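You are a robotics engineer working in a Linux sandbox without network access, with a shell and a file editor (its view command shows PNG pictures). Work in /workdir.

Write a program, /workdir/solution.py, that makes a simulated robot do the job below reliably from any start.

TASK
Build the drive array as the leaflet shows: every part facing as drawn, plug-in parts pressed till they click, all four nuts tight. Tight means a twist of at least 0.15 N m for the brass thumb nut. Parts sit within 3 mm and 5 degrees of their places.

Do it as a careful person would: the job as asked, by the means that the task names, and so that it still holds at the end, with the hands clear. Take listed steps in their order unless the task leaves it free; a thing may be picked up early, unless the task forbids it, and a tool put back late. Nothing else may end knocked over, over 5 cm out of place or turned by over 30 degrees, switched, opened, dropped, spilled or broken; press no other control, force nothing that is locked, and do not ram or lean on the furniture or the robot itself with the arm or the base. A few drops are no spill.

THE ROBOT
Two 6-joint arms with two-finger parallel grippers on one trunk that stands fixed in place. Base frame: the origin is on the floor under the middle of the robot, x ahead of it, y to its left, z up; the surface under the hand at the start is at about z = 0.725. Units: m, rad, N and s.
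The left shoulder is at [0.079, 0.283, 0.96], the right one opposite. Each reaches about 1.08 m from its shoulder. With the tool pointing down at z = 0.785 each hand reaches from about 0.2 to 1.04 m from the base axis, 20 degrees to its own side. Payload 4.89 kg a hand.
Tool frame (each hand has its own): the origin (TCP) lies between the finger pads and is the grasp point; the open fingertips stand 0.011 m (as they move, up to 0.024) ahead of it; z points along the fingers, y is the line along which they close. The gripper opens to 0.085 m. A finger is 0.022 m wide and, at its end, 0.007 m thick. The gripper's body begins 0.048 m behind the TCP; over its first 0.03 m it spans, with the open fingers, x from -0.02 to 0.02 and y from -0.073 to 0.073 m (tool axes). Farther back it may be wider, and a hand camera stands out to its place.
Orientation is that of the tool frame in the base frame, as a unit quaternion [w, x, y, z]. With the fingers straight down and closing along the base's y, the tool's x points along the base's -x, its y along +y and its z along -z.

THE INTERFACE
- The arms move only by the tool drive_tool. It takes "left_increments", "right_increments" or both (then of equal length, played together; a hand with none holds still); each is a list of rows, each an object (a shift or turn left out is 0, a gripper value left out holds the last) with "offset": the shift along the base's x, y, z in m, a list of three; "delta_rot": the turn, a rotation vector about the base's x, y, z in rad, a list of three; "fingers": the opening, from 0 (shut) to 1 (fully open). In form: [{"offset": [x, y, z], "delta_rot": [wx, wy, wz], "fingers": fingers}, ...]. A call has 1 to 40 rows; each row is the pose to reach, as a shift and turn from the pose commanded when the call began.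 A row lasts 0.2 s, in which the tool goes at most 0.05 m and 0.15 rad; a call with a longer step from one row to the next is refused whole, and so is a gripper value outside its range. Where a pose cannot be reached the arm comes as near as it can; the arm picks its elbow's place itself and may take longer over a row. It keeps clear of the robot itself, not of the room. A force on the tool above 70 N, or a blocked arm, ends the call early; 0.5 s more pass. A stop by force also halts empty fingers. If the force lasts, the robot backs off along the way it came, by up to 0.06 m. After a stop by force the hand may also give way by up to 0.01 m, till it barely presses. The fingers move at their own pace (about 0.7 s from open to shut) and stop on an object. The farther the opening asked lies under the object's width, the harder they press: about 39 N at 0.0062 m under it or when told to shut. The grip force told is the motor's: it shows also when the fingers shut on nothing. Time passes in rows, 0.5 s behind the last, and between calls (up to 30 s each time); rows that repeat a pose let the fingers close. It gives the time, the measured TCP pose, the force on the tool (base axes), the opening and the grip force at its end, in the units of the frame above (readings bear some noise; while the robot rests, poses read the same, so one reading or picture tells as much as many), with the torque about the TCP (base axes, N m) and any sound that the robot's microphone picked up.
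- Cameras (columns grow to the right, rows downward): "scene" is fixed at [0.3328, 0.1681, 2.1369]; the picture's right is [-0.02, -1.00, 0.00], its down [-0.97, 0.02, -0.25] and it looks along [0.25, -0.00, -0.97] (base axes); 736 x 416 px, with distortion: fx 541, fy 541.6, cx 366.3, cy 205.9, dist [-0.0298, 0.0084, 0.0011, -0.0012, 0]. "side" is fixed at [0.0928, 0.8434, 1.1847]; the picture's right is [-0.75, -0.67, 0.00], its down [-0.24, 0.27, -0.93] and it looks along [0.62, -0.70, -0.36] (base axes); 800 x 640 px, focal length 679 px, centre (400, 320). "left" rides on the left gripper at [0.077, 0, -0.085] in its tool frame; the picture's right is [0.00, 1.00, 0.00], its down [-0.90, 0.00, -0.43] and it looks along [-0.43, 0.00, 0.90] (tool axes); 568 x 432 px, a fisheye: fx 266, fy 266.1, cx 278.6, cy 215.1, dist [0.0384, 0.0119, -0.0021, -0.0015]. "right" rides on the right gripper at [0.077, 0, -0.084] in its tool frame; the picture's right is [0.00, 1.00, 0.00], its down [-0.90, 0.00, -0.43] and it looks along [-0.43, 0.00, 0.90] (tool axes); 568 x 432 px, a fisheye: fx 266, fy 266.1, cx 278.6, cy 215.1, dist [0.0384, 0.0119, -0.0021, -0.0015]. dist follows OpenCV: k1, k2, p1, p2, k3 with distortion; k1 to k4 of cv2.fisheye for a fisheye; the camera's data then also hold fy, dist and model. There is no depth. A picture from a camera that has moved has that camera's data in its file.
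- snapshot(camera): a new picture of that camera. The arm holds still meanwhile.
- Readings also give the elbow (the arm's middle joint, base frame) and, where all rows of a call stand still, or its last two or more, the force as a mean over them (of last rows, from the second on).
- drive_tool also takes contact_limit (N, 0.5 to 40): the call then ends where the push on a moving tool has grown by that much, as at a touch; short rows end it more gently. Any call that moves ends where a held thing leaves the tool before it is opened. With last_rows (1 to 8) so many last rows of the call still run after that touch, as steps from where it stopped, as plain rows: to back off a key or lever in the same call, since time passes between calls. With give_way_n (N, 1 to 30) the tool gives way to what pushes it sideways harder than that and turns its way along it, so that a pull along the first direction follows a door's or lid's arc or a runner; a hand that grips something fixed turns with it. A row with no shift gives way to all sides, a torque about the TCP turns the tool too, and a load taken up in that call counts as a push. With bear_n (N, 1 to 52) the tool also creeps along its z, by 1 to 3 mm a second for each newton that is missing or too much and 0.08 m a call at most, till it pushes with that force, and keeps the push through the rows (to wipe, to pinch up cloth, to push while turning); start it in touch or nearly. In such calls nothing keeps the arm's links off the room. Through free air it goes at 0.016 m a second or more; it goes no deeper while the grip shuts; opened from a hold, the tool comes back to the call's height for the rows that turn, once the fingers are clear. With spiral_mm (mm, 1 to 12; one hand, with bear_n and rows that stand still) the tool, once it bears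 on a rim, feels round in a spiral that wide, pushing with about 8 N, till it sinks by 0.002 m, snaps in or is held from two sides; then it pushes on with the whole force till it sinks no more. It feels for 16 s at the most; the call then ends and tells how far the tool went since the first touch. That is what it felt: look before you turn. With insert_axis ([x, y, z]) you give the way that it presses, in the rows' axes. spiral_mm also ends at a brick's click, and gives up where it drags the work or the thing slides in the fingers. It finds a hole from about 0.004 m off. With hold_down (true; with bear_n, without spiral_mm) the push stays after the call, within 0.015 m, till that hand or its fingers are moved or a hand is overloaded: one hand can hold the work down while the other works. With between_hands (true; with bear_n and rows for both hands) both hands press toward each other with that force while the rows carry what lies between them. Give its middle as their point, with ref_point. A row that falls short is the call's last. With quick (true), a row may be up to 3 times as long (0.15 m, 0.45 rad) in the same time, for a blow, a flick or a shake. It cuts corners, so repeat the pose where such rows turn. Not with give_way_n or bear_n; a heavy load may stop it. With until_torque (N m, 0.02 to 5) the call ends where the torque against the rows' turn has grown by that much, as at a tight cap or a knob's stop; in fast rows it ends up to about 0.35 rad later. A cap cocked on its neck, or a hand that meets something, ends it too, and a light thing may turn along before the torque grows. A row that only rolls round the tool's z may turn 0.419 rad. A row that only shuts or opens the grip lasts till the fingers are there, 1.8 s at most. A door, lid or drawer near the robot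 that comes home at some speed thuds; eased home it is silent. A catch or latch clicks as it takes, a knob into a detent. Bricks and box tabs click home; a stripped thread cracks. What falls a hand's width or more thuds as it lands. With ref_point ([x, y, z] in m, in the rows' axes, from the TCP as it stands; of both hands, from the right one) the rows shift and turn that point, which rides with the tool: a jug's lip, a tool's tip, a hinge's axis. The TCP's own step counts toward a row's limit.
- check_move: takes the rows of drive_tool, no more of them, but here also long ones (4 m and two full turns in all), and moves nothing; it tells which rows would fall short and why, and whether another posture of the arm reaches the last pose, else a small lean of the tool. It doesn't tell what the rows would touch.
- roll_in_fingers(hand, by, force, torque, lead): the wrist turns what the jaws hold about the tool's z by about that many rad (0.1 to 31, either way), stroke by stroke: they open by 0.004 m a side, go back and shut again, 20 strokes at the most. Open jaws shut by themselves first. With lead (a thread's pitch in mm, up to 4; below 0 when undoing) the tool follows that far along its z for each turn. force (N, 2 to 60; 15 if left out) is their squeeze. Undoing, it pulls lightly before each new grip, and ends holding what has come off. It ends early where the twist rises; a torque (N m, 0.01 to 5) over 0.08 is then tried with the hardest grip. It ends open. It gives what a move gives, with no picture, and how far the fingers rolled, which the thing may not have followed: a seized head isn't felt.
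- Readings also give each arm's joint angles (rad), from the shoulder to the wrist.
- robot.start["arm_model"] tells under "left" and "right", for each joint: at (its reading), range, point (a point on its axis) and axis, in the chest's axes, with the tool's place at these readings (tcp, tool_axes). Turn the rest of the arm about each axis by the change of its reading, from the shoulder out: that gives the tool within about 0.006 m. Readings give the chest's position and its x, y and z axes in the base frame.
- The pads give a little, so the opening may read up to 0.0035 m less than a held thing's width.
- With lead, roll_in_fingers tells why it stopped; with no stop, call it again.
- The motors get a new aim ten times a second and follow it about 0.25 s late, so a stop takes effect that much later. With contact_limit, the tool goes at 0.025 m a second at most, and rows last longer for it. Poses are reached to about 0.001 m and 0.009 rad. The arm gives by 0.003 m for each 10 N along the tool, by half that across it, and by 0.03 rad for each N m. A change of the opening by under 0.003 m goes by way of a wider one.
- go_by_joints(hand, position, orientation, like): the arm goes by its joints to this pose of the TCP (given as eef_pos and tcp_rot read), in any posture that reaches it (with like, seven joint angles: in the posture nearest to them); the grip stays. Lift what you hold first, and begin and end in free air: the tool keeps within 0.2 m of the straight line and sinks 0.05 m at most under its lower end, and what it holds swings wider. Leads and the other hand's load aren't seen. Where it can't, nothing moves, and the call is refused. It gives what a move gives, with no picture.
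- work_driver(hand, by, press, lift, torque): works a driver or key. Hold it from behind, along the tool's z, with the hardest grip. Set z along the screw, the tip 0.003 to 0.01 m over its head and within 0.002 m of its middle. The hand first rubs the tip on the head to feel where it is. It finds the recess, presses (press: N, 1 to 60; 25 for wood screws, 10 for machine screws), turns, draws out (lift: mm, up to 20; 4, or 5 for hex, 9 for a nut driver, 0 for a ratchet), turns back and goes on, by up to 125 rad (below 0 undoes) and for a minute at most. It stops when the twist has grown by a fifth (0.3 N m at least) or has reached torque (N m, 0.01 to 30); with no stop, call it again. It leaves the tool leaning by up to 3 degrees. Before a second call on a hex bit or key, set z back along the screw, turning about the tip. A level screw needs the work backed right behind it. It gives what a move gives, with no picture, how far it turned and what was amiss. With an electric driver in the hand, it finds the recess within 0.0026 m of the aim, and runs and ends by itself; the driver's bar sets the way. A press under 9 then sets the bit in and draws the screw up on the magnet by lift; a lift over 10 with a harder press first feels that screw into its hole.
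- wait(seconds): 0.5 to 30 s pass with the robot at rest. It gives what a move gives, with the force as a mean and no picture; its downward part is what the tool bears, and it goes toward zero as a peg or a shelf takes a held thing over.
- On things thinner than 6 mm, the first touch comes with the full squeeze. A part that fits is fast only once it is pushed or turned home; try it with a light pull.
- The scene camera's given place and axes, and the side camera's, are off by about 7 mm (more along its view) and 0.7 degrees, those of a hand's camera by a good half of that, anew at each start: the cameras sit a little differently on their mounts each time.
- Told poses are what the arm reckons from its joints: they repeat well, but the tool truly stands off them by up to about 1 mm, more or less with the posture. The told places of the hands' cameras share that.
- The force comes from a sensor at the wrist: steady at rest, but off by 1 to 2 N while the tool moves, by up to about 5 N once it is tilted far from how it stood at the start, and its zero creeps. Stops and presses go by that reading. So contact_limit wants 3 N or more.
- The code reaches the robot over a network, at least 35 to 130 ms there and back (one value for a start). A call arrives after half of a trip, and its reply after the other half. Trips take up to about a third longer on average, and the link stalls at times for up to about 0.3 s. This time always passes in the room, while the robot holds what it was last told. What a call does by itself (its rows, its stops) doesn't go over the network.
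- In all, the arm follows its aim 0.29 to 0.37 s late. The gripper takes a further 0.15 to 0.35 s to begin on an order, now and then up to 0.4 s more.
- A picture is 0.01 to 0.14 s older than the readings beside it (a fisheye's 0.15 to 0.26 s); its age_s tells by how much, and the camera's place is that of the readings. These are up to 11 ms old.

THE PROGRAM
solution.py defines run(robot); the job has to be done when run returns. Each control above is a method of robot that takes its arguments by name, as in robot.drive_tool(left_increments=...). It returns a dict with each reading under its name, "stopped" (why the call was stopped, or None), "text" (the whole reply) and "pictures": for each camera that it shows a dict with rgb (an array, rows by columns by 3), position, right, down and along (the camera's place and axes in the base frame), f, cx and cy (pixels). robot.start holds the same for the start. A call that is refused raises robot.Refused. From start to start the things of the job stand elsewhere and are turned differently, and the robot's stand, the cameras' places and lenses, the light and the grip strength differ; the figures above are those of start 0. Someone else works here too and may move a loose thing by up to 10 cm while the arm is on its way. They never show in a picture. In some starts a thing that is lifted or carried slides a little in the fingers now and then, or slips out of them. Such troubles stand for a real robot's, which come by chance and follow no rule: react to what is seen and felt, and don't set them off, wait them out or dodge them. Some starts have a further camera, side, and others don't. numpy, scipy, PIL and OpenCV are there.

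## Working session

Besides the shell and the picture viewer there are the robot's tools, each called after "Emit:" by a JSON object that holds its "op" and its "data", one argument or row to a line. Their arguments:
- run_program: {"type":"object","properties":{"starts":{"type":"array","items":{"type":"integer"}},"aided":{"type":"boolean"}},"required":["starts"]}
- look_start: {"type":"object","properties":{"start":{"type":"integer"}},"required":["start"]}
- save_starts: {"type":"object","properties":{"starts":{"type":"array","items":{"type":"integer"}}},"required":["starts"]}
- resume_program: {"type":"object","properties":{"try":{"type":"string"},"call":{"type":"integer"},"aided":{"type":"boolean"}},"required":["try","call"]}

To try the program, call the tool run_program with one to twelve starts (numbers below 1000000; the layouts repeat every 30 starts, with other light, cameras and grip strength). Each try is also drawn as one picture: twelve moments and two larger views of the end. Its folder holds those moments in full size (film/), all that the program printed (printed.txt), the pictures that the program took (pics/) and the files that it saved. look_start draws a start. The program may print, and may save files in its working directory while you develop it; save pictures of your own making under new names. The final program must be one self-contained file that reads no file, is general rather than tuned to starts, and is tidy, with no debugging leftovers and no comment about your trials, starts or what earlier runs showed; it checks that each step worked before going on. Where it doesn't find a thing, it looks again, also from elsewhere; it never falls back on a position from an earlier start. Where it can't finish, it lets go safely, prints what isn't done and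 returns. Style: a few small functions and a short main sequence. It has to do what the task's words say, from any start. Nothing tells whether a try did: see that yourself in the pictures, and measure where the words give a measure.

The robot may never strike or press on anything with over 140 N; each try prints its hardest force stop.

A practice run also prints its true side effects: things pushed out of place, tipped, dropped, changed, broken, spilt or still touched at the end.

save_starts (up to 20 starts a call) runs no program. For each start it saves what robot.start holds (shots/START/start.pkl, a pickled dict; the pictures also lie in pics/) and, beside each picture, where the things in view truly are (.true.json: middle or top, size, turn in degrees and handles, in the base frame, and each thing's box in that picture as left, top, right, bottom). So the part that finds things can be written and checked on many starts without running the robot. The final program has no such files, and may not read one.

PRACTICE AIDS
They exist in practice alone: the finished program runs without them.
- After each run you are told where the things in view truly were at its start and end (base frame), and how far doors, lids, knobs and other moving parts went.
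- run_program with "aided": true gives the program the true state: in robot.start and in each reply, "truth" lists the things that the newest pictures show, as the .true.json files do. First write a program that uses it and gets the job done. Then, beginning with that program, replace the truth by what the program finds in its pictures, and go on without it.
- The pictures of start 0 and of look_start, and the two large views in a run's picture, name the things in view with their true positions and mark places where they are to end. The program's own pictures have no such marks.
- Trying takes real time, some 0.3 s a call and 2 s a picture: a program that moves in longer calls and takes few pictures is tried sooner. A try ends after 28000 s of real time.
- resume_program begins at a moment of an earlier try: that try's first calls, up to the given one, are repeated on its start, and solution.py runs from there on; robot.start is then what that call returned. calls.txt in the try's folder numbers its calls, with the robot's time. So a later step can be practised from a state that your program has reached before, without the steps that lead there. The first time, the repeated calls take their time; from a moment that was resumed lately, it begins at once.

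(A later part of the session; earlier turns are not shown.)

View /workdir/v/a.png

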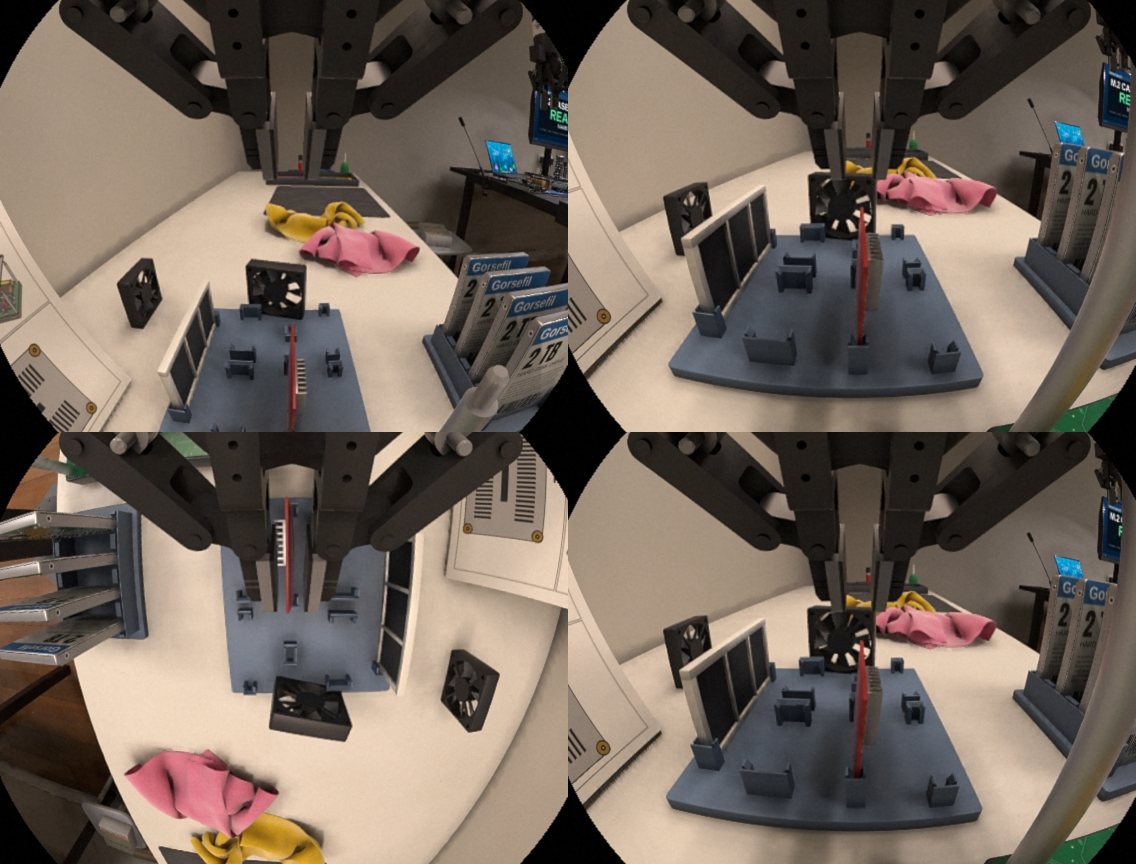

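```bash
cd /workdir && ls && wc -l src/*.py && cat src/a_head.py src/d_arm.py
```

```text
ba.py
base_dev.py
bg
build.sh
cal24.pkl
cal9.pkl
ck.py
core.py
dbg.py
drops.py
dv.py
e1.py
ed.py
exp1.py
exp2.py
exp3.py
exp4.py
exp5.py
exp6.py
exp_head.py
faces.py
fake.py
fk2.py
fk3.py
fr.py
geo.py
ih.py
leaf.py
lf.py
lg.py
li.py
m1.py
m2.py
m3.py
map.py
nn.sh
ortho.py
pics
pl.py
pp.sh
pw.py
runs
rv.py
s1.py
se.py
sheet.py
shots
show.py
solution.py
sp.py
src
src_011
src_014
src_015
src_017
src_018
src_019
start0
sv.py
sv2.py
sv3.py
sweep.pkl
sweep.py
t1.py
t10.py
t2.py
t3.py
t4.py
t5.py
t6.py
t7.py
t8.py
t9.py
tr.py
tr2.py
v
v1.py
wb.py
why.py
   77 src/a_head.py
  248 src/b_models.py
  220 src/c_vision.py
  296 src/c_xfind.py
  137 src/d_arm.py
  275 src/f_plan.py
  230 src/g_bench.py
  367 src/h_steps.py
   32 src/z_main.py
 1882 total
"""Builds the drive array as its leaflet shows.

Every thing is a small model of coloured solids. The models are fitted to the edges in the
pictures to find the things, and the same models keep the hands clear of them. The kit's own
axes: x to the right, y to the back, z up, with the origin in the middle of the underside.
"""
import collections
import contextlib
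import dataclasses
import functools
import itertools

import cv2
import numpy as np
from scipy.optimize import least_squares
from scipy.spatial.transform import Rotation

MM = 0.001
TABLE = 0.725
X, Y, Z = np.eye(3)


class Trouble(Exception):
    """A step did not work."""


class DeadEnd(Trouble):
    """A step did not work, though all was looked at again."""


# ---------------------------------------------------------------- poses

def pose_of(place=(0, 0, 0), turn=(0, 0, 0)):
    pose = np.eye(4)
    pose[:3, :3] = Rotation.from_rotvec(turn).as_matrix()
    pose[:3, 3] = place
    return pose


def shifted(pose, shift):
    return pose_of(shift) @ pose


def turned(pose, turn):
    """The pose turned about its own origin, by a rotation vector in the room's axes."""
    return pose_of(pose[:3, 3], turn) @ turn_of(pose)


def carry(pose, points):
    return np.asarray(points) @ pose[:3, :3].T + pose[:3, 3]


def turn_of(pose):
    return shifted(pose, -pose[:3, 3])


def turn_between(start, end):
    return Rotation.from_matrix(end[:3, :3] @ start[:3, :3].T).as_rotvec()


def swing_between(start, end):
    """The shortest turn from one direction to another, which may be its very opposite."""
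    normal = np.cross(start, end + 1e-7 * (X + 2 * Y))
    return unit(normal) * np.arctan2(length(normal), start @ end)


def yaw_of(pose):
    return np.arctan2(pose[1, 0], pose[0, 0])


def unit(vectors):
    return vectors / (np.linalg.norm(vectors, axis=-1, keepdims=True) + 1e-12)


inverse = np.linalg.inv
length = np.linalg.norm


# ---------------------------------------------------------------- the arms

UPPER_ARM, FOREARM, WRIST_LINK, WRIST_OFFSET, HAND_LENGTH = 0.425, 0.392, 0.1, 0.134, 0.242
WIDE_OPEN, ROLL_LIMIT = 0.085, 2.9


def pointing_down(place, yaw):
    """The tool's pose with the fingers straight down; at yaw 0 the camera is on the robot's side."""
    return pose_of(place, yaw * Z) @ pose_of(turn=np.pi * Y)


def rod(start, end, width):
    """A square rod between two points, to keep clear of."""
    solid = box(0, 0, width, width, -width / 2, length(end - start) / MM + width / 2, UNSEEN)
    return Thing('arm', pose_of(start, swing_between(Z, unit(end - start))), shape=Model([solid]))


class Arm:
    """One arm: where it reaches, and how it is driven."""

    def __init__(self, robot, side):
        self.robot, self.side, self.inward = robot, side, -1 if side == 'left' else 1
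        self.root = np.add(robot.start['chest position'], robot.start['arm_model'][side]['point'][0])
        self.home = pointing_down((0.33, -0.5 * self.inward, 1.05), 0)
        self.mount, self.heard = None, ''
        self.held = self.grip = None  # the part in the hand, at the pose that it came from, and its grip
        self.dropped = None  # a part that has got away, at the pose where it is likeliest
        self.read(robot.start)

    def read(self, reply):
        w, *xyz = reply[self.side + '_tcp_rot']
        self.pose = pose_of(reply[self.side + '_eef_pos'], Rotation.from_quat([*xyz, w]).as_rotvec())
        self.opening, self.squeeze = reply[self.side + '_opening'], reply[self.side + '_grasp_force']
        self.force = np.array(reply[self.side + '_wrist_force'])  # DBG

    def call(self, control, **arguments):
        try:
            reply = getattr(self.robot, control)(**arguments)
        except self.robot.Refused as refusal:
            raise Trouble(f'the {self.side} arm refused: {refusal}') from refusal
        self.read(reply)
        self.heard += reply['text']
        if self.held and ('left the tool' in reply['text'] or self.opening < self.grip.width / 3):
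            fell_back = length((self.part.middle - self.held.middle)[:2]) < 0.015
            self.drop(self.held if fell_back else self.part, 'slipped out of the fingers')
        return reply

    def drop(self, part, how):
        """Notes that a part is not where it was meant to be, and ends the step."""
        self.held, self.dropped = None, Thing(part.kind, part.pose, fallen=True)
        raise Trouble(f'the {part.kind} {how}')

    def wrist(self, pose):
        """The wrist's middle, the axis of the joint there, and the elbow's axis."""
        middle = pose[:3, 3] - HAND_LENGTH * pose[:3, 2]
        x, y, _ = middle - self.root
        pan = np.arctan2(y, x) - self.inward * np.arcsin(min(WRIST_OFFSET / np.hypot(x, y), 1))
        across = np.array([-np.sin(pan), np.cos(pan), 0])
        return middle, unit(np.cross(pose[:3, 2], across)), across

    def slack(self, pose):
        """How much farther the arm could stretch at this pose."""
        middle, axis, across = self.wrist(pose)
        end = middle - WRIST_LINK * axis - self.inward * WRIST_OFFSET * across
        return UPPER_ARM + FOREARM - length(end - self.root)

    def roll(self, pose):
        """The angle of the last joint, about the tool's z."""
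        axis = self.wrist(pose)[1]
        return np.arctan2(axis @ pose[:3, 1], -axis @ pose[:3, 0])

    def reaches(self, pose, slack=0.006):
        return slack <= self.slack(pose) < 0.55 and abs(self.roll(pose)) < ROLL_LIMIT

    def above(self, pose, height=0.0):
        """The pose, raised, and drawn towards the shoulder as far as it then has to be."""
        pose = shifted(pose, height * Z)
        while (missing := 0.004 - self.slack(pose)) > 0:
            inwards = unit((self.root - self.wrist(pose)[0]) * (1, 1, 0))
            pose = shifted(pose, (missing + MM) * inwards)
        return pose

    def body(self, pose, opening):
        """The wrist's links, the camera, the hand and what it holds, at this pose."""
        middle, axis, across = self.wrist(pose)
        knee = middle - WRIST_LINK * axis
        return [rod(middle, knee, 84), rod(knee, knee - self.inward * WRIST_OFFSET * across, 84),
                Thing('camera', pose, shape=CAMERA_BOX),
                Thing('hand', pose, shape=gripper(round(opening, 3))),
                *([self.held.at(pose @ inverse(self.grip.pose))] if self.held else [])]

    @property
    def part(self):
        """The held part, where it is now."""
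        return self.held.at(self.pose @ inverse(self.grip.pose))

    def line(self, start, end, step=0.04):
        """Poses along a straight line; the wrist rolls the way round that its limits allow."""
        swing = swing_between(start[:3, 2], end[:3, 2])
        twist = turn_between(turned(start, swing), end) @ end[:3, 2]
        twist += 2 * np.pi * round((self.roll(end) - self.roll(start) - twist) / (2 * np.pi))
        shift = end[:3, 3] - start[:3, 3]
        count = int(max(length(shift) / step, (length(swing) + abs(twist)) / 0.13)) + 1
        return [shifted(turned(start, t * swing), t * shift) @ pose_of(turn=t * twist * Z)
                for t in np.arange(1, count + 1) / count]

    def drive(self, poses, opening=None, **options):
        """Follows the poses; gives why it was stopped, if it was."""
        for first in range(0, len(poses), 22):
            rows = [{'offset': (pose - self.pose)[:3, 3].tolist(),
                     'delta_rot': turn_between(self.pose, pose).tolist()}
                    for pose in poses[first:first + 22]]
            if opening is not None:
                rows[0]['fingers'] = min(opening / WIDE_OPEN, 1)
            reply = self.call('drive_tool', **{self.side + '_increments': rows}, **options)
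            if reply['stopped']:
                return reply['stopped']

    def route(self, start, way, step=0.04):
        """Poses within reach along straight lines through the given ones."""
        return [self.above(pose) for here, there in zip([start, *way], way)
                if not np.allclose(here, there, atol=1e-5) for pose in self.line(here, there, step)]

    def follow(self, way, opening=None, step=0.04, **options):
        """Goes through the given poses. A short last row makes the arm land exactly."""
        *poses, goal = [self.pose, *self.route(self.pose, way, step)]
        back = (poses[-1] - goal)[:3, 3] if poses else np.zeros(3)
        landing = [shifted(goal, 3 * MM * unit(back))] if length(back) > 6 * MM else []
        return self.drive([*poses[1:], *landing, goal], opening, **options)

    def open_to(self, opening):
        self.drive([self.pose], opening)

    def view(self):
        picture = self.robot.snapshot(camera=self.side)['pictures'][self.side]
        return View(picture, self.mount, self.body(self.pose, self.opening)[3:])
```

```bash
cd /workdir && cat src/f_plan.py
```

```text
# ---------------------------------------------------------------- planning

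# The leaflet's steps in their order: each part, and where its underside ends up in the kit (mm).
SEATS = [('battery', 66.1, 64.1, 24), ('memory module', 64, -5.2, 25.5), ('memory module', 64, -26.2, 25.5),
         ('heat sink', 66.1, 28, 26.3), ('boot stick', 64, -69.6, 24), ('controller card', 64, -47.3, 26),
         ('fan', -65, 50, 24), ('fan', 3, 50, 24), ('dust filter', -38.2, -66.1, 24),
         *[('drive', x, -12, 28) for x in (-82, -54, -26, 2)], ('top plate', 0, 0, 136),
         *[('nut', x, y, 139) for x, y in POSTS]]

# How far above its seat a part first meets the kit (mm), and the parts that click home.
MOUTHS = {'battery': 9, 'memory module': 17, 'heat sink': 6, 'boot stick': 12, 'controller card': 25,
          'fan': 28, 'dust filter': 28, 'drive': 39, 'top plate': 13, 'nut': 10}
CLICKING = ('battery', 'memory module', 'heat sink', 'boot stick', 'controller card', 'drive')

# How a thing may be gripped: the turn of the fingers (degrees from closing along its y), the
# width there, the height of the fingertips, the places along it, and how far aside (mm).
GRIPS = {
    'battery': [(0, 18, 11, (0, -8, 8), 0)],
    'memory module': [(0, 4, 21, (0, -10, 10), 0), (90, 68, 20, (0,), 0)],
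    'heat sink': [(90, 40, 12, (0, -6, 6), 0), (0, 40, 12, (0, -6, 6), 0)],
    'boot stick': [(0, 8, 27, (0,), 0), (90, 17, 27, (0,), 0)],
    'controller card': [(0, 1.6, 42, (20,), 0)],
    'fan': [(0, 15, 44, (0, -10, 10), 0), (90, 60, 42, (0,), 0), (20, 24, 44, (0,), 0), (-20, 24, 44, (0,), 0)],
    'dust filter': [(0, 6, 41, (0, -18, 18, -30, 30), 0)],
    'drive': [(90, 9.5, 78, (0,), 0)],
    'top plate': [(0, 14, 14, (0,), 0)],
    'nut': [(turn, 22, 4, (0,), 0) for turn in range(0, 180, 30)],
    'base': [(0, 9, 52, (-12, -40), -46.3)],
    'tray': [(90, 27, 12, (22,), 0), (0, 21, 12, (71, -71), 22), (0, 11, 11, (42,), -20)],
}
TILTS = (0, 0.2, -0.2, 0.4, -0.4, 0.6, -0.6, 0.8, -0.8, 1.0, -1.0)

# The slant that counts for a grip which leaves in doubt how the part is turned, and for one that may spin it.
ASKEW, ROUGH = 1.1, 3.0

MEETING = np.array([0.6, 0, 1.0])  # where one hand passes a part to the other

# How far what is too heavy to lift may be slid over the table, and the parts that may be set aside for it.
SLIDES = {'base': 0.16, 'tray': 0.045}
SMALL = ('battery', 'heat sink', 'nut', 'fan')

Grip = dataclasses.make_dataclass('Grip', 'pose width slant cost'.split())
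Plan = collections.namedtuple('Plan', 'thing slot arm grip opening goal release cost')


@functools.cache
def grips_from(*ways):
    """The tool's poses in an upright thing's frame, the plainest first; it tilts about the line of closing."""
    grips = []
    for turn, width, height, places, aside in ways:
        for along, tilt, flip in itertools.product(places, TILTS, (0, np.pi)):
            tips = pointing_down(np.array([along, aside, max(height, 3 + 11 * abs(np.sin(tilt)))]) * MM, flip)
            pose = tips @ pose_of(turn=tilt * Y) @ pose_of(-fingertip(width * MM) * Z)
            slant = abs(tilt) + (ASKEW if turn % 30 else 0)
            cost = slant + abs(along - places[0]) / 80 + (width / 74) ** 2
            grips.append(Grip(pose_of(turn=np.radians(turn) * Z) @ pose, width * MM, slant, cost))
    return sorted(grips, key=lambda grip: grip.cost)


@functools.cache
def loose_grips(kind, up):
    """Grips for a fallen part, by the way up in its frame: across its axes, or roughly, across any level line."""
    part, grips = Thing(kind, pose_of(turn=swing_between(unit(np.array(up)), Z))), []
    edges = part.pose[:3, :3].T * part.model.size[:, None]
    lines = [(axis, ASKEW, (0, 0.28, -0.28, 0.42, -0.42)) for axis in unit(edges) if abs(axis[2]) < 0.85]
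    lines += [(np.cos(yaw) * X + np.sin(yaw) * Y, ROUGH, (0,)) for yaw in np.arange(8) * np.pi / 8]
    for (line, doubt, shares), flip in itertools.product(lines, (1, -1)):
        width, span = round(abs(edges @ line).sum(), 4), edges[length(np.cross(edges, line), axis=1).argmax()]
        down, steepest = unit(line * line[2] - Z), np.eye(4)
        steepest[:3, :3] = np.column_stack([flip * np.cross(line, down), flip * line, down])
        for share, tilt in itertools.product(shares, TILTS) if width < 0.074 else ():
            pad = shifted(steepest, part.middle + share * span) @ pose_of(turn=tilt * Y)
            sunk = cast(carry(pad, -0.2 * Z), pad[None, :3, 2], [part])[0][0] - 0.2
            pose = pad @ pose_of((0.005 * np.sign(tilt), 0, min(0.006, sunk + 0.018) - fingertip(width)))
            under = lowest([part]) + 1.3 * MM - lowest([Thing('hand', pose, shape=gripper(width))])
            pose, slant = shifted(pose, max(under, 0) * Z), doubt + np.arccos(-pose[2, 2])
            if gap(Thing('hand', pose, shape=gripper(width + 0.007)), [part]) > 0:
                grips.append(Grip(inverse(part.pose) @ pose, width, slant, slant + abs(share) + (width / 0.074) ** 2))
    return sorted(grips, key=lambda grip: grip.cost)


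def grips_of(part):
    loose = loose_grips(part.kind, tuple(part.pose[2, :3].round(2))) if part.fallen or not upright(part) else []
    return grips_from(*GRIPS.get(part.kind, ())) + loose


def twins(thing):
    """The poses in which a part lies just as it does."""
    count = SYMMETRY.get(thing.kind, 1)
    return [thing.pose @ pose_of(turn=2 * np.pi * k / count * Z) for k in range(count)]


def upright(thing):
    return thing.pose[2, 2] > np.cos(0.07)


def on_edge(thing):
    """Whether a flat part stands on an edge or a corner, with its faces upright."""
    return abs(thing.pose[2, thing.model.size.argmin()]) < 0.07


def apart_from(things, thing, slot):
    """The things, without a thing or without the part in one of its slots."""
    rest = [Thing(thing.kind, thing.pose, tuple(one for one in thing.load if one != slot))] if slot else []
    return [other for other in things if other is not thing] + rest


def keeps_off(pieces, obstacles, margin):
    return all(gap(piece, obstacles, margin) >= margin for piece in pieces)


def room_for(arm, part, grip, obstacles, rise=0.025):
    """How wide the fingers can open around a grip, and what its tightness costs; None if it won't do.

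    The hand has to be able to rise straight up from there, by so much.
    """
    pose = part.pose @ grip.pose
    if not (pose[2, 2] < -0.5 and arm.reaches(pose) and arm.reaches(shifted(pose, rise * Z))):
        return None
    if lowest(arm.body(pose, grip.width)[:4]) < TABLE + MM / 2:
        return None
    drawn_in = (part.at(arm.above(pose, up) @ inverse(grip.pose)) for up in np.arange(0.03, 0.16, 0.02)
                if arm.slack(shifted(pose, up * Z)) < 0.004)
    if part.kind in SLIDES:
        obstacles = [*obstacles, part]
    elif not keeps_off(drawn_in, obstacles, 0.004):
        return None
    way, room = [arm.above(pose, up) for up in (0, 0.02, 0.045, 0.08)], None
    for spare, margin, cost in ((0.007, 0.001, 0.3), (0.011, 0.0025, 0.15), (0.018, 0.005, 0)):
        opening = min(grip.width + spare, WIDE_OPEN)
        if not keeps_off((piece for one in way for piece in arm.body(one, opening)[3::-1]), obstacles, margin):
            break
        room = opening, cost
    return room


def plan_move(arms, things, thing, slot, goals, steepest=np.inf, rise=0.025):
    """The best way to bring a part to one of the goals in one grip, or None. The first arm is preferred."""
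    part, obstacles, best = thing.part(slot), apart_from(things, thing, slot), None
    for grip, (rank, arm) in itertools.product(grips_of(part), enumerate(arms)):
        cost = grip.cost + 0.25 * rank
        if grip.slant > steepest or best and cost >= best.cost:
            continue
        reached = [goal for goal in goals if (pose := goal @ grip.pose)[2, 2] < -0.5
                   and abs(pose[2, 1]) < 0.2 and arm.reaches(pose)]
        start = reached and room_for(arm, part, grip, obstacles)
        for goal in reached if start else ():
            total = cost + start[1] + 0.02 * abs(arm.roll(goal @ grip.pose))
            if (not best or total < best.cost) and (end := room_for(arm, part.at(goal), grip, obstacles, rise)):
                if not best or total + end[1] < best.cost:
                    best = Plan(thing, slot, arm, grip, start[0], goal, end[0], total + end[1])
    return best


def plan_fitting(arms, things, thing, slot, seated):
    """A way from a standing part's place straight into its seat. Nuts are turned, so their grip is upright."""
    if upright(thing) or on_edge(thing) and thing.pose[2, 2] > np.cos(0.35):
        steepest, rise = 0 if seated.kind == 'nut' else 1, max(MOUTHS[seated.kind] + 3, 25) * MM
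        return plan_move(arms, things, thing, slot, twins(seated), steepest, rise)


def plan_passing(arms, things, thing, goals):
    """How one hand can hold up a lying part for the other to bring it to a goal: a plan for each, or None."""
    others, best, least = apart_from(things, thing, None), None, np.inf
    for giver, taker in itertools.permutations(arms, 2):
        takings = [Plan(thing, None, taker, grip, None, goal, room[0], grip.cost + room[1])
                   for grip in grips_from(*GRIPS[thing.kind]) for goal in goals
                   if grip.slant < 0.5 and (room := room_for(taker, thing.at(goal), grip, others))]
        heading = np.arctan2(*(MEETING - giver.root)[1::-1])
        for grip in grips_of(thing):
            shown = placed(thing, MEETING, pose_of(turn=(heading - np.arctan2(*grip.pose[1::-1, 2])) * Z))
            pose, hopeful = shown.pose @ grip.pose, [one for one in takings if grip.cost + one.cost < least]
            if hopeful and grip.slant < ROUGH and pose[2, 2] < 0.1 and giver.reaches(pose):
                start, hand = room_for(giver, thing, grip, others), giver.body(pose, grip.width + 0.011)
                for taking in hopeful if start else ():
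                    room = room_for(taker, shown, taking.grip, hand)
                    if room and (cost := grip.cost + start[1] + taking.cost + 2 * room[1]) < least:
                        giving = Plan(thing, None, giver, grip, start[0], shown.pose, grip.width + 0.011, cost)
                        best, least = (giving, taking._replace(opening=room[0])), cost
    return best


def plan_press(arms, things, seated):
    """An arm, and its pose with the shut fingertips on a seated part; their seam lies across the part."""
    wide, _, high = seated.model.size / MM
    for grip in grips_from(*[(90, 0, high, (0,), aside) for aside in (0, -wide / 7, wide / 7)]):
        for arm in arms:
            if room_for(arm, seated, grip, things):
                return arm, seated.pose @ grip.pose
    raise Trouble(f'there is no room to press the {seated.kind}')


def able_arms(arms, things, thing, slot=None, steepest=np.inf):
    """The arms that can grip a part at all."""
    part, others = thing.part(slot), apart_from(things, thing, slot)
    grips = [grip for grip in grips_of(part) if grip.slant <= steepest]
    return [arm for arm in arms if any(room_for(arm, part, grip, others) for grip in grips)]


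def stands_at(thing, spot, rests):
    return [stood(thing, spot, pose_of(turn=k * np.pi / 4 * Z) @ rest) for rest in rests for k in range(8)]


def plan_aside(arms, things, thing, spots, rests=RESTS[:1], onward=None, steepest=ROUGH - 0.01):
    """A way to put a loose part on a free spot; if asked, so that there is a good plan onward from there."""
    others = apart_from(things, thing, None)
    able = able_arms(arms, things, thing, None, steepest)
    slacks = np.array([[arm.slack(pointing_down(spot, 0)) for spot in spots] for arm in arms])
    merits = ([gap(stood(thing, spot, rests[0]), others, 0.06) - 0.03 * length(spot - thing.middle) for spot in spots]
              + 0.3 * np.minimum(slacks.min(0), 0.1) - (slacks.max(0) < 0.01))
    for _ in range(8 if able and len(spots) else 0):
        spot = spots[merits.argmax()]
        merits[length(spots - spot, axis=1) < 0.06] = -np.inf
        stands = [one for one in stands_at(thing, spot, rests) if keeps_off([one], others, 0.015)]
        plans = [plan for one in stands if (plan := onward(one))] if onward else []
        for spare in (0.35, np.inf):
            if onward:
                stands = [plan.thing for plan in plans if plan.cost < min(one.cost for one in plans) + spare]
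            if plan := plan_move(able, things, thing, None, [one.pose for one in stands], steepest):
                return plan


def plan_regrip(arms, things, thing, spots, seated):
    """A way to put a loose part down so that it can go to its seat next, or else be stood up next."""
    others = apart_from(things, thing, None)

    def fitting(one):
        return plan_fitting(arms, others, one, None, seated)

    def righting(one):
        goals = [stand.pose for stand in stands_at(one, one.middle, RESTS[:1])]
        return plan_move(arms, others, one, None, goals, ROUGH - 0.01)

    return (plan_aside(arms, things, thing, spots, RESTS[:1], fitting)
            or thing.kind in SMALL and plan_aside(arms, things, thing, spots, RESTS[1:5], righting))


def plan_clearing(arms, things, thing, spots, coming):
    """A way to put a loose part aside, if possible where it is easy to grip even beside a thing that is coming."""
    others = [coming, *apart_from(things, thing, None)]

    def easy(one):
        plan = plan_move(arms, others, one, None, [one.pose])
        return plan if plan and plan.grip.cost < 0.3 and plan.opening > plan.grip.width + 0.015 else None

    return plan_aside(arms, things, thing, spots, RESTS[:1], easy) or plan_aside(arms, things, thing, spots)


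def sweep_of(thing, goal):
    return [thing.at(shifted(thing.pose, share * (goal - thing.pose)[:3, 3])) for share in (0.25, 0.5, 0.75, 1)]


def in_the_way(thing, goal, other):
    """Whether a thing, slid to a goal, would come too near to another."""
    return not keeps_off(sweep_of(thing, goal), [other], min(0.008, gap(thing, [other]) - MM / 2))


def plan_slide(arms, things, thing, slid_so_far, serves, spots):
    """The least sliding after which a thing serves, or None. Small parts may be in its way."""
    others, limit = apart_from(things, thing, None), SLIDES.get(thing.kind, 0)
    shifts = table_grid((0, 0), limit, 0.01, -TABLE).reshape(-1, 3) @ thing.pose[:3, :3].T
    stocked = [(other, slot) for other in others if other.kind in HOLDS for slot in other.load
               if able_arms(arms, things, other, slot, 0)]
    best, least = None, np.inf
    for shift in sorted(shifts[length(shifts + slid_so_far, axis=1) <= limit], key=length):
        goal = shifted(thing.pose, shift)
        if length(shift) < least and length(spots - goal[:3, 3], axis=1).min() < 0.02:
            blockers = [other for other in others if in_the_way(thing, goal, other)]
            cost = length(shift) + sum(0.02 if one.kind in SMALL else np.inf for one in blockers)
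            rest, there = [other for other in others if other not in blockers], thing.at(goal)
            if cost < least and serves(there) and all(able_arms(arms, [there, *rest], *one, 0) for one in stocked):
                if plan := plan_move(arms, rest, thing, None, [goal]):
                    best, least = plan, cost
    return best
```

```bash
cd /workdir && cat src/h_steps.py src/z_main.py
```

```text
# ---------------------------------------------------------------- handling

def grasp(bench, plan):
    """Looks at a part twice on the way down to it and shuts the fingers; True if they are on it."""
    arm, thing, grip, planned = plan.arm, plan.thing, plan.grip, plan.thing.part(plan.slot)
    target = planned.pose @ grip.pose
    bench.use(arm)
    views = bench.look_from(thing, AROUND[::2]) if thing.kind == 'fan' or thing.fallen else []
    bench.travel(bench.raised(target), plan.opening)
    for leeway, height in ((0.012, 0.04), (0.004, 0)):
        views.append(arm.view())
        if thing.fallen and thing.kind == 'nut' and not height:
            seen = settled(tumbled(thing, thing.middle, views, bench.others(thing)))
            thing.pose = seen.pose if seen.pose[:3, 2] @ thing.pose[:3, 2] < 0.8 else thing.pose
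        locate(bench, thing, views, leeway)
        part = thing.part(plan.slot)
        pose, others = part.pose @ grip.pose, apart_from(bench.things, thing, plan.slot)
        shift, turn = length((pose - target)[:3, 3]), length(turn_between(target, pose))
        if turn > 0.4 or shift + turn / 30 > 0.0015 and not room_for(arm, part, grip, others):
            raise Trouble(f'the {part.kind} needs another grip')
        if height:
            bench.go([arm.above(pose, height)])
    if not shut_on(bench, part, grip, pose):
        grip.cost += 0.4
        return False
    return True


def shut_on(bench, part, grip, pose):
    """Goes gently down to a pose and shuts the fingers; True if they are on the part."""
    arm = bench.arm
    pose = shifted(pose, -1.5 * MM * Z * (2 * (part.middle[2] - lowest([part])) < 0.007))
    if arm.follow([pose], step=0.005, contact_limit=6) and length((arm.pose - pose)[:3, 3]) > 0.003:
        say(arm, 'bumped')  # DBG
        return False
    arm.open_to(0)
    say(arm, 'shut')  # DBG
    widths = [one.width for one in [grip, *grips_of(part)] if one.slant < ROUGH]
    return (any(abs(arm.opening - width) < min(0.003, width / 2) for width in widths)
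            or grip.slant >= ROUGH and arm.opening > part.model.size.min() / 2)


def take_hold(arm, part, grip):
    """Notes that a part is in the hand. Closing centres it between the fingers; the rest of the miss stays."""
    miss = inverse(part.pose @ grip.pose) @ arm.pose
    pose = grip.pose @ pose_of(miss[:3, 3] * (1, 0, 1), turn_between(np.eye(4), miss) * Y)
    arm.held, arm.grip, arm.heard = part, Grip(pose, min(grip.width, arm.opening + MM), grip.slant, 0), ''


def lift_inwards(bench):
    """Near the table's edge, lifts the held part on a slant away from it, if the way is free."""
    arm, inwards = bench.arm, bench.base.pose[:3, 1]
    depth = ((arm.pose[:3, 3] - bench.spots) @ inwards).max()
    for shift in np.arange(0.1 - depth, 0.02, -0.02):
        top = bench.raised(shifted(arm.pose, shift * inwards))
        way = arm.route(arm.pose, [top], 0.01)
        if all(keeps_off(arm.body(pose, arm.opening), bench.things, 0.012) for pose in way):
            note('  slant', round(depth, 3), round(shift, 3))  # DBG
            return bench.go([top])


def pick_up(bench, plan):
    arm, thing = plan.arm, plan.thing
    gripped = grasp(bench, plan)
    if not gripped and (arm.opening > MM / 2 or not plan.slot):
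        let_go(bench, plan.opening)
        look_again(bench, thing)
        raise Trouble(f'the fingers missed the {thing.part(plan.slot).kind}')
    thing.load = tuple(slot for slot in thing.load if slot != plan.slot)
    if not gripped:
        bench.tries[plan.slot] += 1
        arm.drop(thing.part(plan.slot), 'is not in its slot')
    take_hold(arm, thing.part(plan.slot), plan.grip)
    bench.things = bench.others(arm.held)
    bench.go([shifted(arm.pose, 0.025 * Z)], step=0.005, contact_limit=25)
    if not plan.slot:
        lift_inwards(bench)


def let_go(bench, opening):
    """Opens the fingers and rises clear."""
    bench.arm.held = None
    bench.arm.open_to(opening)
    bench.go([shifted(bench.arm.pose, 0.02 * Z), bench.raised(bench.arm.pose)], step=0.02)


def height_over(arm, goal):
    return (arm.part.pose - goal)[2, 3]


def lower(arm, goal, mouth, near):
    """Lowers the held part to a goal. Where it stops farther off than near, it feels for the way in."""
    target = goal @ arm.grip.pose
    say(arm, 'over', goal)  # DBG
    arm.follow([shifted(target, (mouth + 3 * MM) * Z), shifted(target, -0.008 * Z)], step=0.003, contact_limit=4)
    say(arm, 'touch', goal)  # DBG
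    if 'snap' not in arm.heard and height_over(arm, goal) > near:
        arm.drive([arm.pose] * 3, bear_n=10, spiral_mm=3, insert_axis=[0, 0, -1])
        say(arm, 'spiral', goal)  # DBG


def set_down(bench, goal, opening):
    """Puts the held part down."""
    arm, part = bench.arm, bench.arm.held
    bench.travel(arm.above(goal @ arm.grip.pose, 0.04))
    lower(arm, goal, 0.016, 0.008)
    in_doubt = height_over(arm, goal) > 0.008 or arm.grip.slant >= ROUGH or not upright(part.at(goal))
    let_go(bench, opening)
    if in_doubt:
        seek_anew(bench, Thing(part.kind, goal, fallen=True))
    else:
        part.fallen = arm.grip.slant >= ASKEW
        enter(bench, part, goal)


def put_aside(bench, plan):
    pick_up(bench, plan)
    set_down(bench, plan.goal, plan.release)


def pass_on(bench, giving, taking):
    """One hand picks up a lying part and holds it upright; the other takes it and sets it down."""
    giver, taker = giving.arm, taking.arm
    pick_up(bench, giving)
    bench.travel(giving.goal @ giver.grip.pose)
    part = giver.part
    bench.use(taker)
    bench.travel(shifted(part.pose @ taking.grip.pose, 0.04 * Z), taking.opening)
    in_hand(bench, taker.view(), part)  # DBG
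    if not shut_on(bench, part, taking.grip, part.pose @ taking.grip.pose):
        taking.grip.cost += 0.4
        let_go(bench, taking.opening)
        raise Trouble(f'the {part.kind} could not be passed on')
    take_hold(taker, part, taking.grip)
    part.pose, giver.held = taking.goal, None
    giver.open_to(giving.release)
    giver.follow([giver.pose @ pose_of(-0.12 * Z), giver.home])
    set_down(bench, taking.goal, taking.release)


def recover(bench):
    """After a step that went wrong: puts back what the hands hold, lifts them clear, and notes what got away."""
    for arm in list(bench.arms):
        if arm is bench.arm or arm.held:
            bench.use(arm)
            if arm.squeeze > 5 and not arm.held:
                arm.open_to(arm.opening + 0.006)
            bench.travel(bench.raised(arm.pose))
        if arm.held:
            set_down(bench, arm.held.pose, min(arm.grip.width + 0.009, WIDE_OPEN))
        if arm.dropped:
            arm.dropped, bench.missing = None, [arm.dropped, *bench.missing]


def drag(bench, plan):
    arm, thing = plan.arm, plan.thing
    if not grasp(bench, plan):
        let_go(bench, plan.opening)
        raise Trouble(f'the fingers missed the {thing.kind}')
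    start = arm.pose
    for _ in range(2):
        arm.follow([shifted(start, (plan.goal - thing.pose)[:3, 3] * (1, 1, 0))], step=0.008)
        say(arm, 'slid')  # DBG
    shift = (arm.pose - start)[:3, 3] * (1, 1, 0)
    thing.pose = shifted(thing.pose, shift)
    bench.slid[thing] += shift
    let_go(bench, plan.release)
    locate(bench, thing, [arm.view()], 0.012)


def clear_way(bench, thing, goal):
    """Sets aside the small parts in a thing's way, and those that it would hem in at its goal."""
    sweep = sweep_of(thing, goal)
    for part in [one for one in bench.things if one.kind in SMALL]:
        load = tuple(SEATS) if (thing.kind, part.kind) == ('base', 'nut') else thing.load
        there = Thing(thing.kind, shifted(goal, 3 * MM * unit((part.pose - goal)[:3, 3])), load)
        if in_the_way(thing, goal, part) or not able_arms(bench.arms, [there, *bench.things], part):
            beside = [keeps_off([stood(part, spot, np.eye(4))], sweep, 0.06) for spot in bench.spots]
            if plan := plan_clearing(bench.arms, bench.things, part, bench.spots[beside], there):
                note('clear', part, txt(plan.goal))  # DBG
                put_aside(bench, plan)


def slide(bench, thing, serves):
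    """Slides the base or the tray over the table till it serves; False if there is no way to."""
    plan = plan_slide(bench.arms, bench.things, thing, bench.slid[thing], serves, bench.spots)
    if plan:
        note('slide', thing, (plan.goal - thing.pose)[:3, 3])  # DBG
        clear_way(bench, thing, plan.goal)
        drag(bench, plan)
    return bool(plan)


# ---------------------------------------------------------------- building

def posts_in_reach(bench, base, spare):
    return all(max(arm.slack(pointing_down(base.part(seat).pose[:3, 3] + 0.05 * Z, 0))
                   for arm in bench.arms) > spare for seat in SEATS[-len(POSTS):])


def make_room(bench):
    """Brings the posts into reach, and frees the parts that the hand cannot get at beside the kit."""
    base = bench.base
    stuck = [one for one in bench.things if one.kind in SMALL and not able_arms(bench.arms, bench.things, one)]
    if not (posts_in_reach(bench, base, 0.009) and keeps_off([base], stuck, 0.045)):
        slide(bench, base, lambda there: posts_in_reach(bench, there, 0.014) and keeps_off([there], stuck, 0.05))
    clear_way(bench, base, base.pose)


def sources(things, kind):
    """Where parts of a kind are that are not yet fitted: each a thing and its slot, or none."""
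    return [(thing, slot) for thing in things if thing.kind != 'base'
            for slot in (None, *thing.load) if thing.part(slot).kind == kind]


def hands_out(bench, others, slot, seated, tray):
    """Whether, with the tray there, one part can go to its seat and the others can be gripped."""
    return (all(able_arms(bench.arms, others, tray, one) for one in tray.load[::-1])
            and plan_fitting(bench.arms, others, tray, slot, seated))


def ease(bench, thing, slot, seated):
    """Brings a part nearer to being fitted: slides its tray, stands it in a slot, or puts it down anew."""
    arms, things, spots = bench.arms, bench.things, bench.spots
    if slot:
        return slide(bench, thing, functools.partial(hands_out, bench, bench.others(thing), slot, seated))
    slots = [holder.part(slot).pose for holder, slot in vacancies(things, thing.kind)]
    steady = slots and (length(askew(thing)) < 0.25 or on_edge(thing))
    if plans := steady and plan_passing(arms, things, thing, slots):
        note('pass', thing, plans[0].grip.width, txt(plans[0].grip.pose), txt(plans[1].grip.pose))  # DBG
        pass_on(bench, *plans)
        return True
    rests = [rest for rest in RESTS if not (slots and on_edge(thing.at(rest)))]
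    plan = (steady and plan_move(arms, things, thing, None, slots, ROUGH - 0.01)
            or not slots and plan_regrip(arms, things, thing, spots, seated)
            or plan_aside(arms, things, thing, spots, rests)
            or plan_move(arms, things, thing, None, slots, ROUGH - 0.01)
            or plan_aside(arms, things, thing, spots, [turn_of(thing.pose)], None, np.inf))
    if plan:
        note('relay', thing, txt(plan.goal), plan.arm.side, plan.grip.width, plan.grip.slant)  # DBG
        put_aside(bench, plan)
    return bool(plan)


def plan_seat(bench, seat):
    """A way to bring a part straight into a seat; where there is none, it makes one. Fallen parts go first."""
    for _ in range(5):
        seated, found = bench.base.part(seat), sources(bench.things, seat[0])
        found = [source for source in found if source[0].fallen] or found
        plans = [plan for source in found if (plan := plan_fitting(bench.arms, bench.things, *source, seated))]
        if plans:
            return min(plans, key=lambda plan: plan.cost)
        if not any(ease(bench, *source, seated) for source in found):
            for thing in dict(found):
                (seek_anew if thing.fallen else look_again)(bench, thing)
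                thing.fallen |= thing.kind in SMALL  # from now on any grip may be tried
            for thing, _ in sources(bench.missing, seat[0])[:1]:
                seek(bench, thing)
            break
    raise DeadEnd(f'the {seat[0]} cannot be brought to its seat')


def hover(bench, place):
    """Brings the held part to just over its place in the base, looking at the base on the way."""
    arm, base, views = bench.arm, bench.base, []
    bench.travel(bench.raised(base.pose @ place @ arm.grip.pose))
    for leeway, height in ((0.008, 18), (0.003, 10)):
        if arm.held.kind != 'top plate':
            views.append(arm.view())
            locate(bench, base, views, leeway)
            in_hand(bench, views[-1])  # DBG
        over = shifted(base.pose @ place @ arm.grip.pose, (MOUTHS[arm.held.kind] + height) * MM * Z)
        if arm.follow([over], step=0.005, contact_limit=6):
            return bench.go([shifted(arm.pose, 0.005 * Z)])


def insert(bench, place):
    """Brings the held part into its seat. Where it sticks at the mouth, it is tried a little to either side."""
    arm, kind = bench.arm, bench.arm.held.kind
    mouth, near = MOUTHS[kind] * MM, -1 if kind in CLICKING else 0.0072 if kind == 'nut' else 0.0025
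    shift, uncentred = 0, np.cross(arm.grip.pose[:3, 1], Z)
    for _ in range(3):
        arm.heard, aim = '', place @ pose_of(shift * uncentred)
        hover(bench, aim)
        goal = bench.base.pose @ aim
        lower(arm, goal, mouth, near)
        wedged = 0.007 if 'held from two sides' in arm.heard else 0.002
        if 'snap' in arm.heard or height_over(arm, goal) < 0.6 * mouth + wedged:
            return
        shift = -shift or np.copysign(2.5 * MM, turn_between(goal, arm.part.pose) @ arm.pose[:3, 1])
        bench.go([shifted(arm.pose, 0.02 * Z)], step=0.01)
    raise Trouble(f'the {kind} does not go in')


def press_home(bench, seat):
    """Presses a part home with the fingertips, harder if its click is not heard, and feels whether it is down."""
    part, clicks = bench.base.part(seat), seat[0] in CLICKING
    arm, pose = plan_press(bench.arms, bench.things, part)
    bench.tries[seat] += 1
    bench.use(arm)
    bench.travel(arm.above(pose, max(MOUTHS[part.kind] * MM, 0.02)), 0)
    arm.heard, way = '', [shifted(pose, 0.015 * Z), shifted(pose, -0.016 * Z)]
    if not arm.follow(way, step=0.002, contact_limit=35 if clicks else 8) and clicks and 'snap' not in arm.heard:
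        note('  harder', arm.force)  # DBG
        arm.follow([shifted(arm.pose, -0.008 * Z)], step=0.002, contact_limit=15)
    height = gap(Thing('hand', arm.pose, shape=gripper(0)), [part], 0.1)
    note('  poke rel', np.array([0, 0, round(height * 1000, 1)]), arm.force, 'snap' * ('snap' in arm.heard))  # DBG
    bench.go([shifted(arm.pose, 0.02 * Z), bench.raised(arm.pose)], step=0.02)
    if 'snap' not in arm.heard and not -0.004 < height < 0.0025:
        arm.drop(part.at(shifted(part.pose, max(height, 0) * Z)), 'does not go home')


def screw_down(arm):
    """Starts the held nut on its thread before the fingers first open, and turns it till it is tight."""
    arm.drive([arm.pose] * 3, bear_n=10)
    say(arm, 'pressed', arm.goal)  # DBG
    turns = np.linspace(0, np.clip(ROLL_LIMIT - arm.roll(arm.pose), 0, 1.6), 9)[1:]
    arm.drive([arm.pose @ pose_of(turn=turn * Z) for turn in turns], bear_n=8)
    say(arm, 'started', arm.goal)  # DBG
    for _ in range(6):
        text = arm.call('roll_in_fingers', hand=arm.side, by=31, torque=0.25, lead=1.0)['text']
        say(arm, 'rolled', arm.goal)  # DBG
        if 'torque asked for' in text:
            return
        if 'shut on nothing' in text:
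            break
    arm.drop(arm.part, 'does not get tight')


def fetch(bench, seat):
    """Fetches a part and puts it into its seat; True if it is heard or felt to be home."""
    base = bench.base
    if not base.load or not posts_in_reach(bench, base, 0.009):
        make_room(bench)
    plan = plan_seat(bench, seat)
    arm, place = plan.arm, inverse(base.pose) @ plan.goal
    note('=====', seat, arm.side, 'tilt', plan.grip.slant, 'width', plan.grip.width, plan.opening, plan.release, round(plan.cost, 2))  # DBG
    if seat[0] == 'top plate':
        bench.use(arm)
        locate(bench, base, bench.look_from(base, AROUND_BASE[:5:4]), 0.008)
    pick_up(bench, plan)
    bench.tries[seat] = 0
    insert(bench, place)
    home = 'snap' in arm.heard if seat[0] in CLICKING else height_over(arm, base.pose @ place) < 0.0025
    if seat[0] == 'nut':
        arm.goal = base.pose @ place  # DBG
        screw_down(arm)
    elif not home and length(turn_between(base.pose @ place, arm.part.pose)[:2]) > 0.045:
        arm.drop(arm.part, 'has caught on its seat')
    let_go(bench, max(plan.release, arm.opening))
    return home or seat[0] == 'nut'


def fit_part(bench, seat):
    """Fills a seat, once all is known that could be in the way. A part that has fallen into it is pressed."""
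    while lost := [thing for thing in bench.missing if thing.fallen or thing.kind not in SMALL]:
        seek(bench, lost[0])
    inside = [thing for thing, _ in sources(bench.things, seat[0])
              if thing.kind != 'nut' and lies_as(thing, bench.base.part(seat))]
    if inside and bench.tries[seat] < 2:
        bench.things.remove(inside[0])
        press_home(bench, seat)
    elif not fetch(bench, seat):
        press_home(bench, seat)
    seated(bench, seat)  # DBG
    bench.base.load += (seat,)


def persist(bench, step, *arguments):
    """Does a step; where it or its reckoning goes wrong, puts things in order and tries again."""
    setbacks = 0
    while setbacks < 12:
        try:
            if setbacks:
                recover(bench)
            return step(bench, *arguments)
        except (Trouble, ValueError) as trouble:
            print(f'Trouble: {trouble}.')
            note('Trouble:', trouble, '' if isinstance(trouble, Trouble) else traceback.format_exc())  # DBG
            setbacks += 3 if isinstance(trouble, DeadEnd) else 1
    raise Trouble('giving up')


def withdraw(bench):
    recover(bench)
    bench.travel(bench.arm.home)


def run(robot):
    bench = Bench(robot)
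    try:
        persist(bench, survey)
        for seat in SEATS:
            persist(bench, fit_part, seat)
    except Trouble:
        print('Not fitted:', ', '.join(seat[0] for seat in SEATS if seat not in bench.base.load))
    with contextlib.suppress(Trouble):
        persist(bench, withdraw)
```

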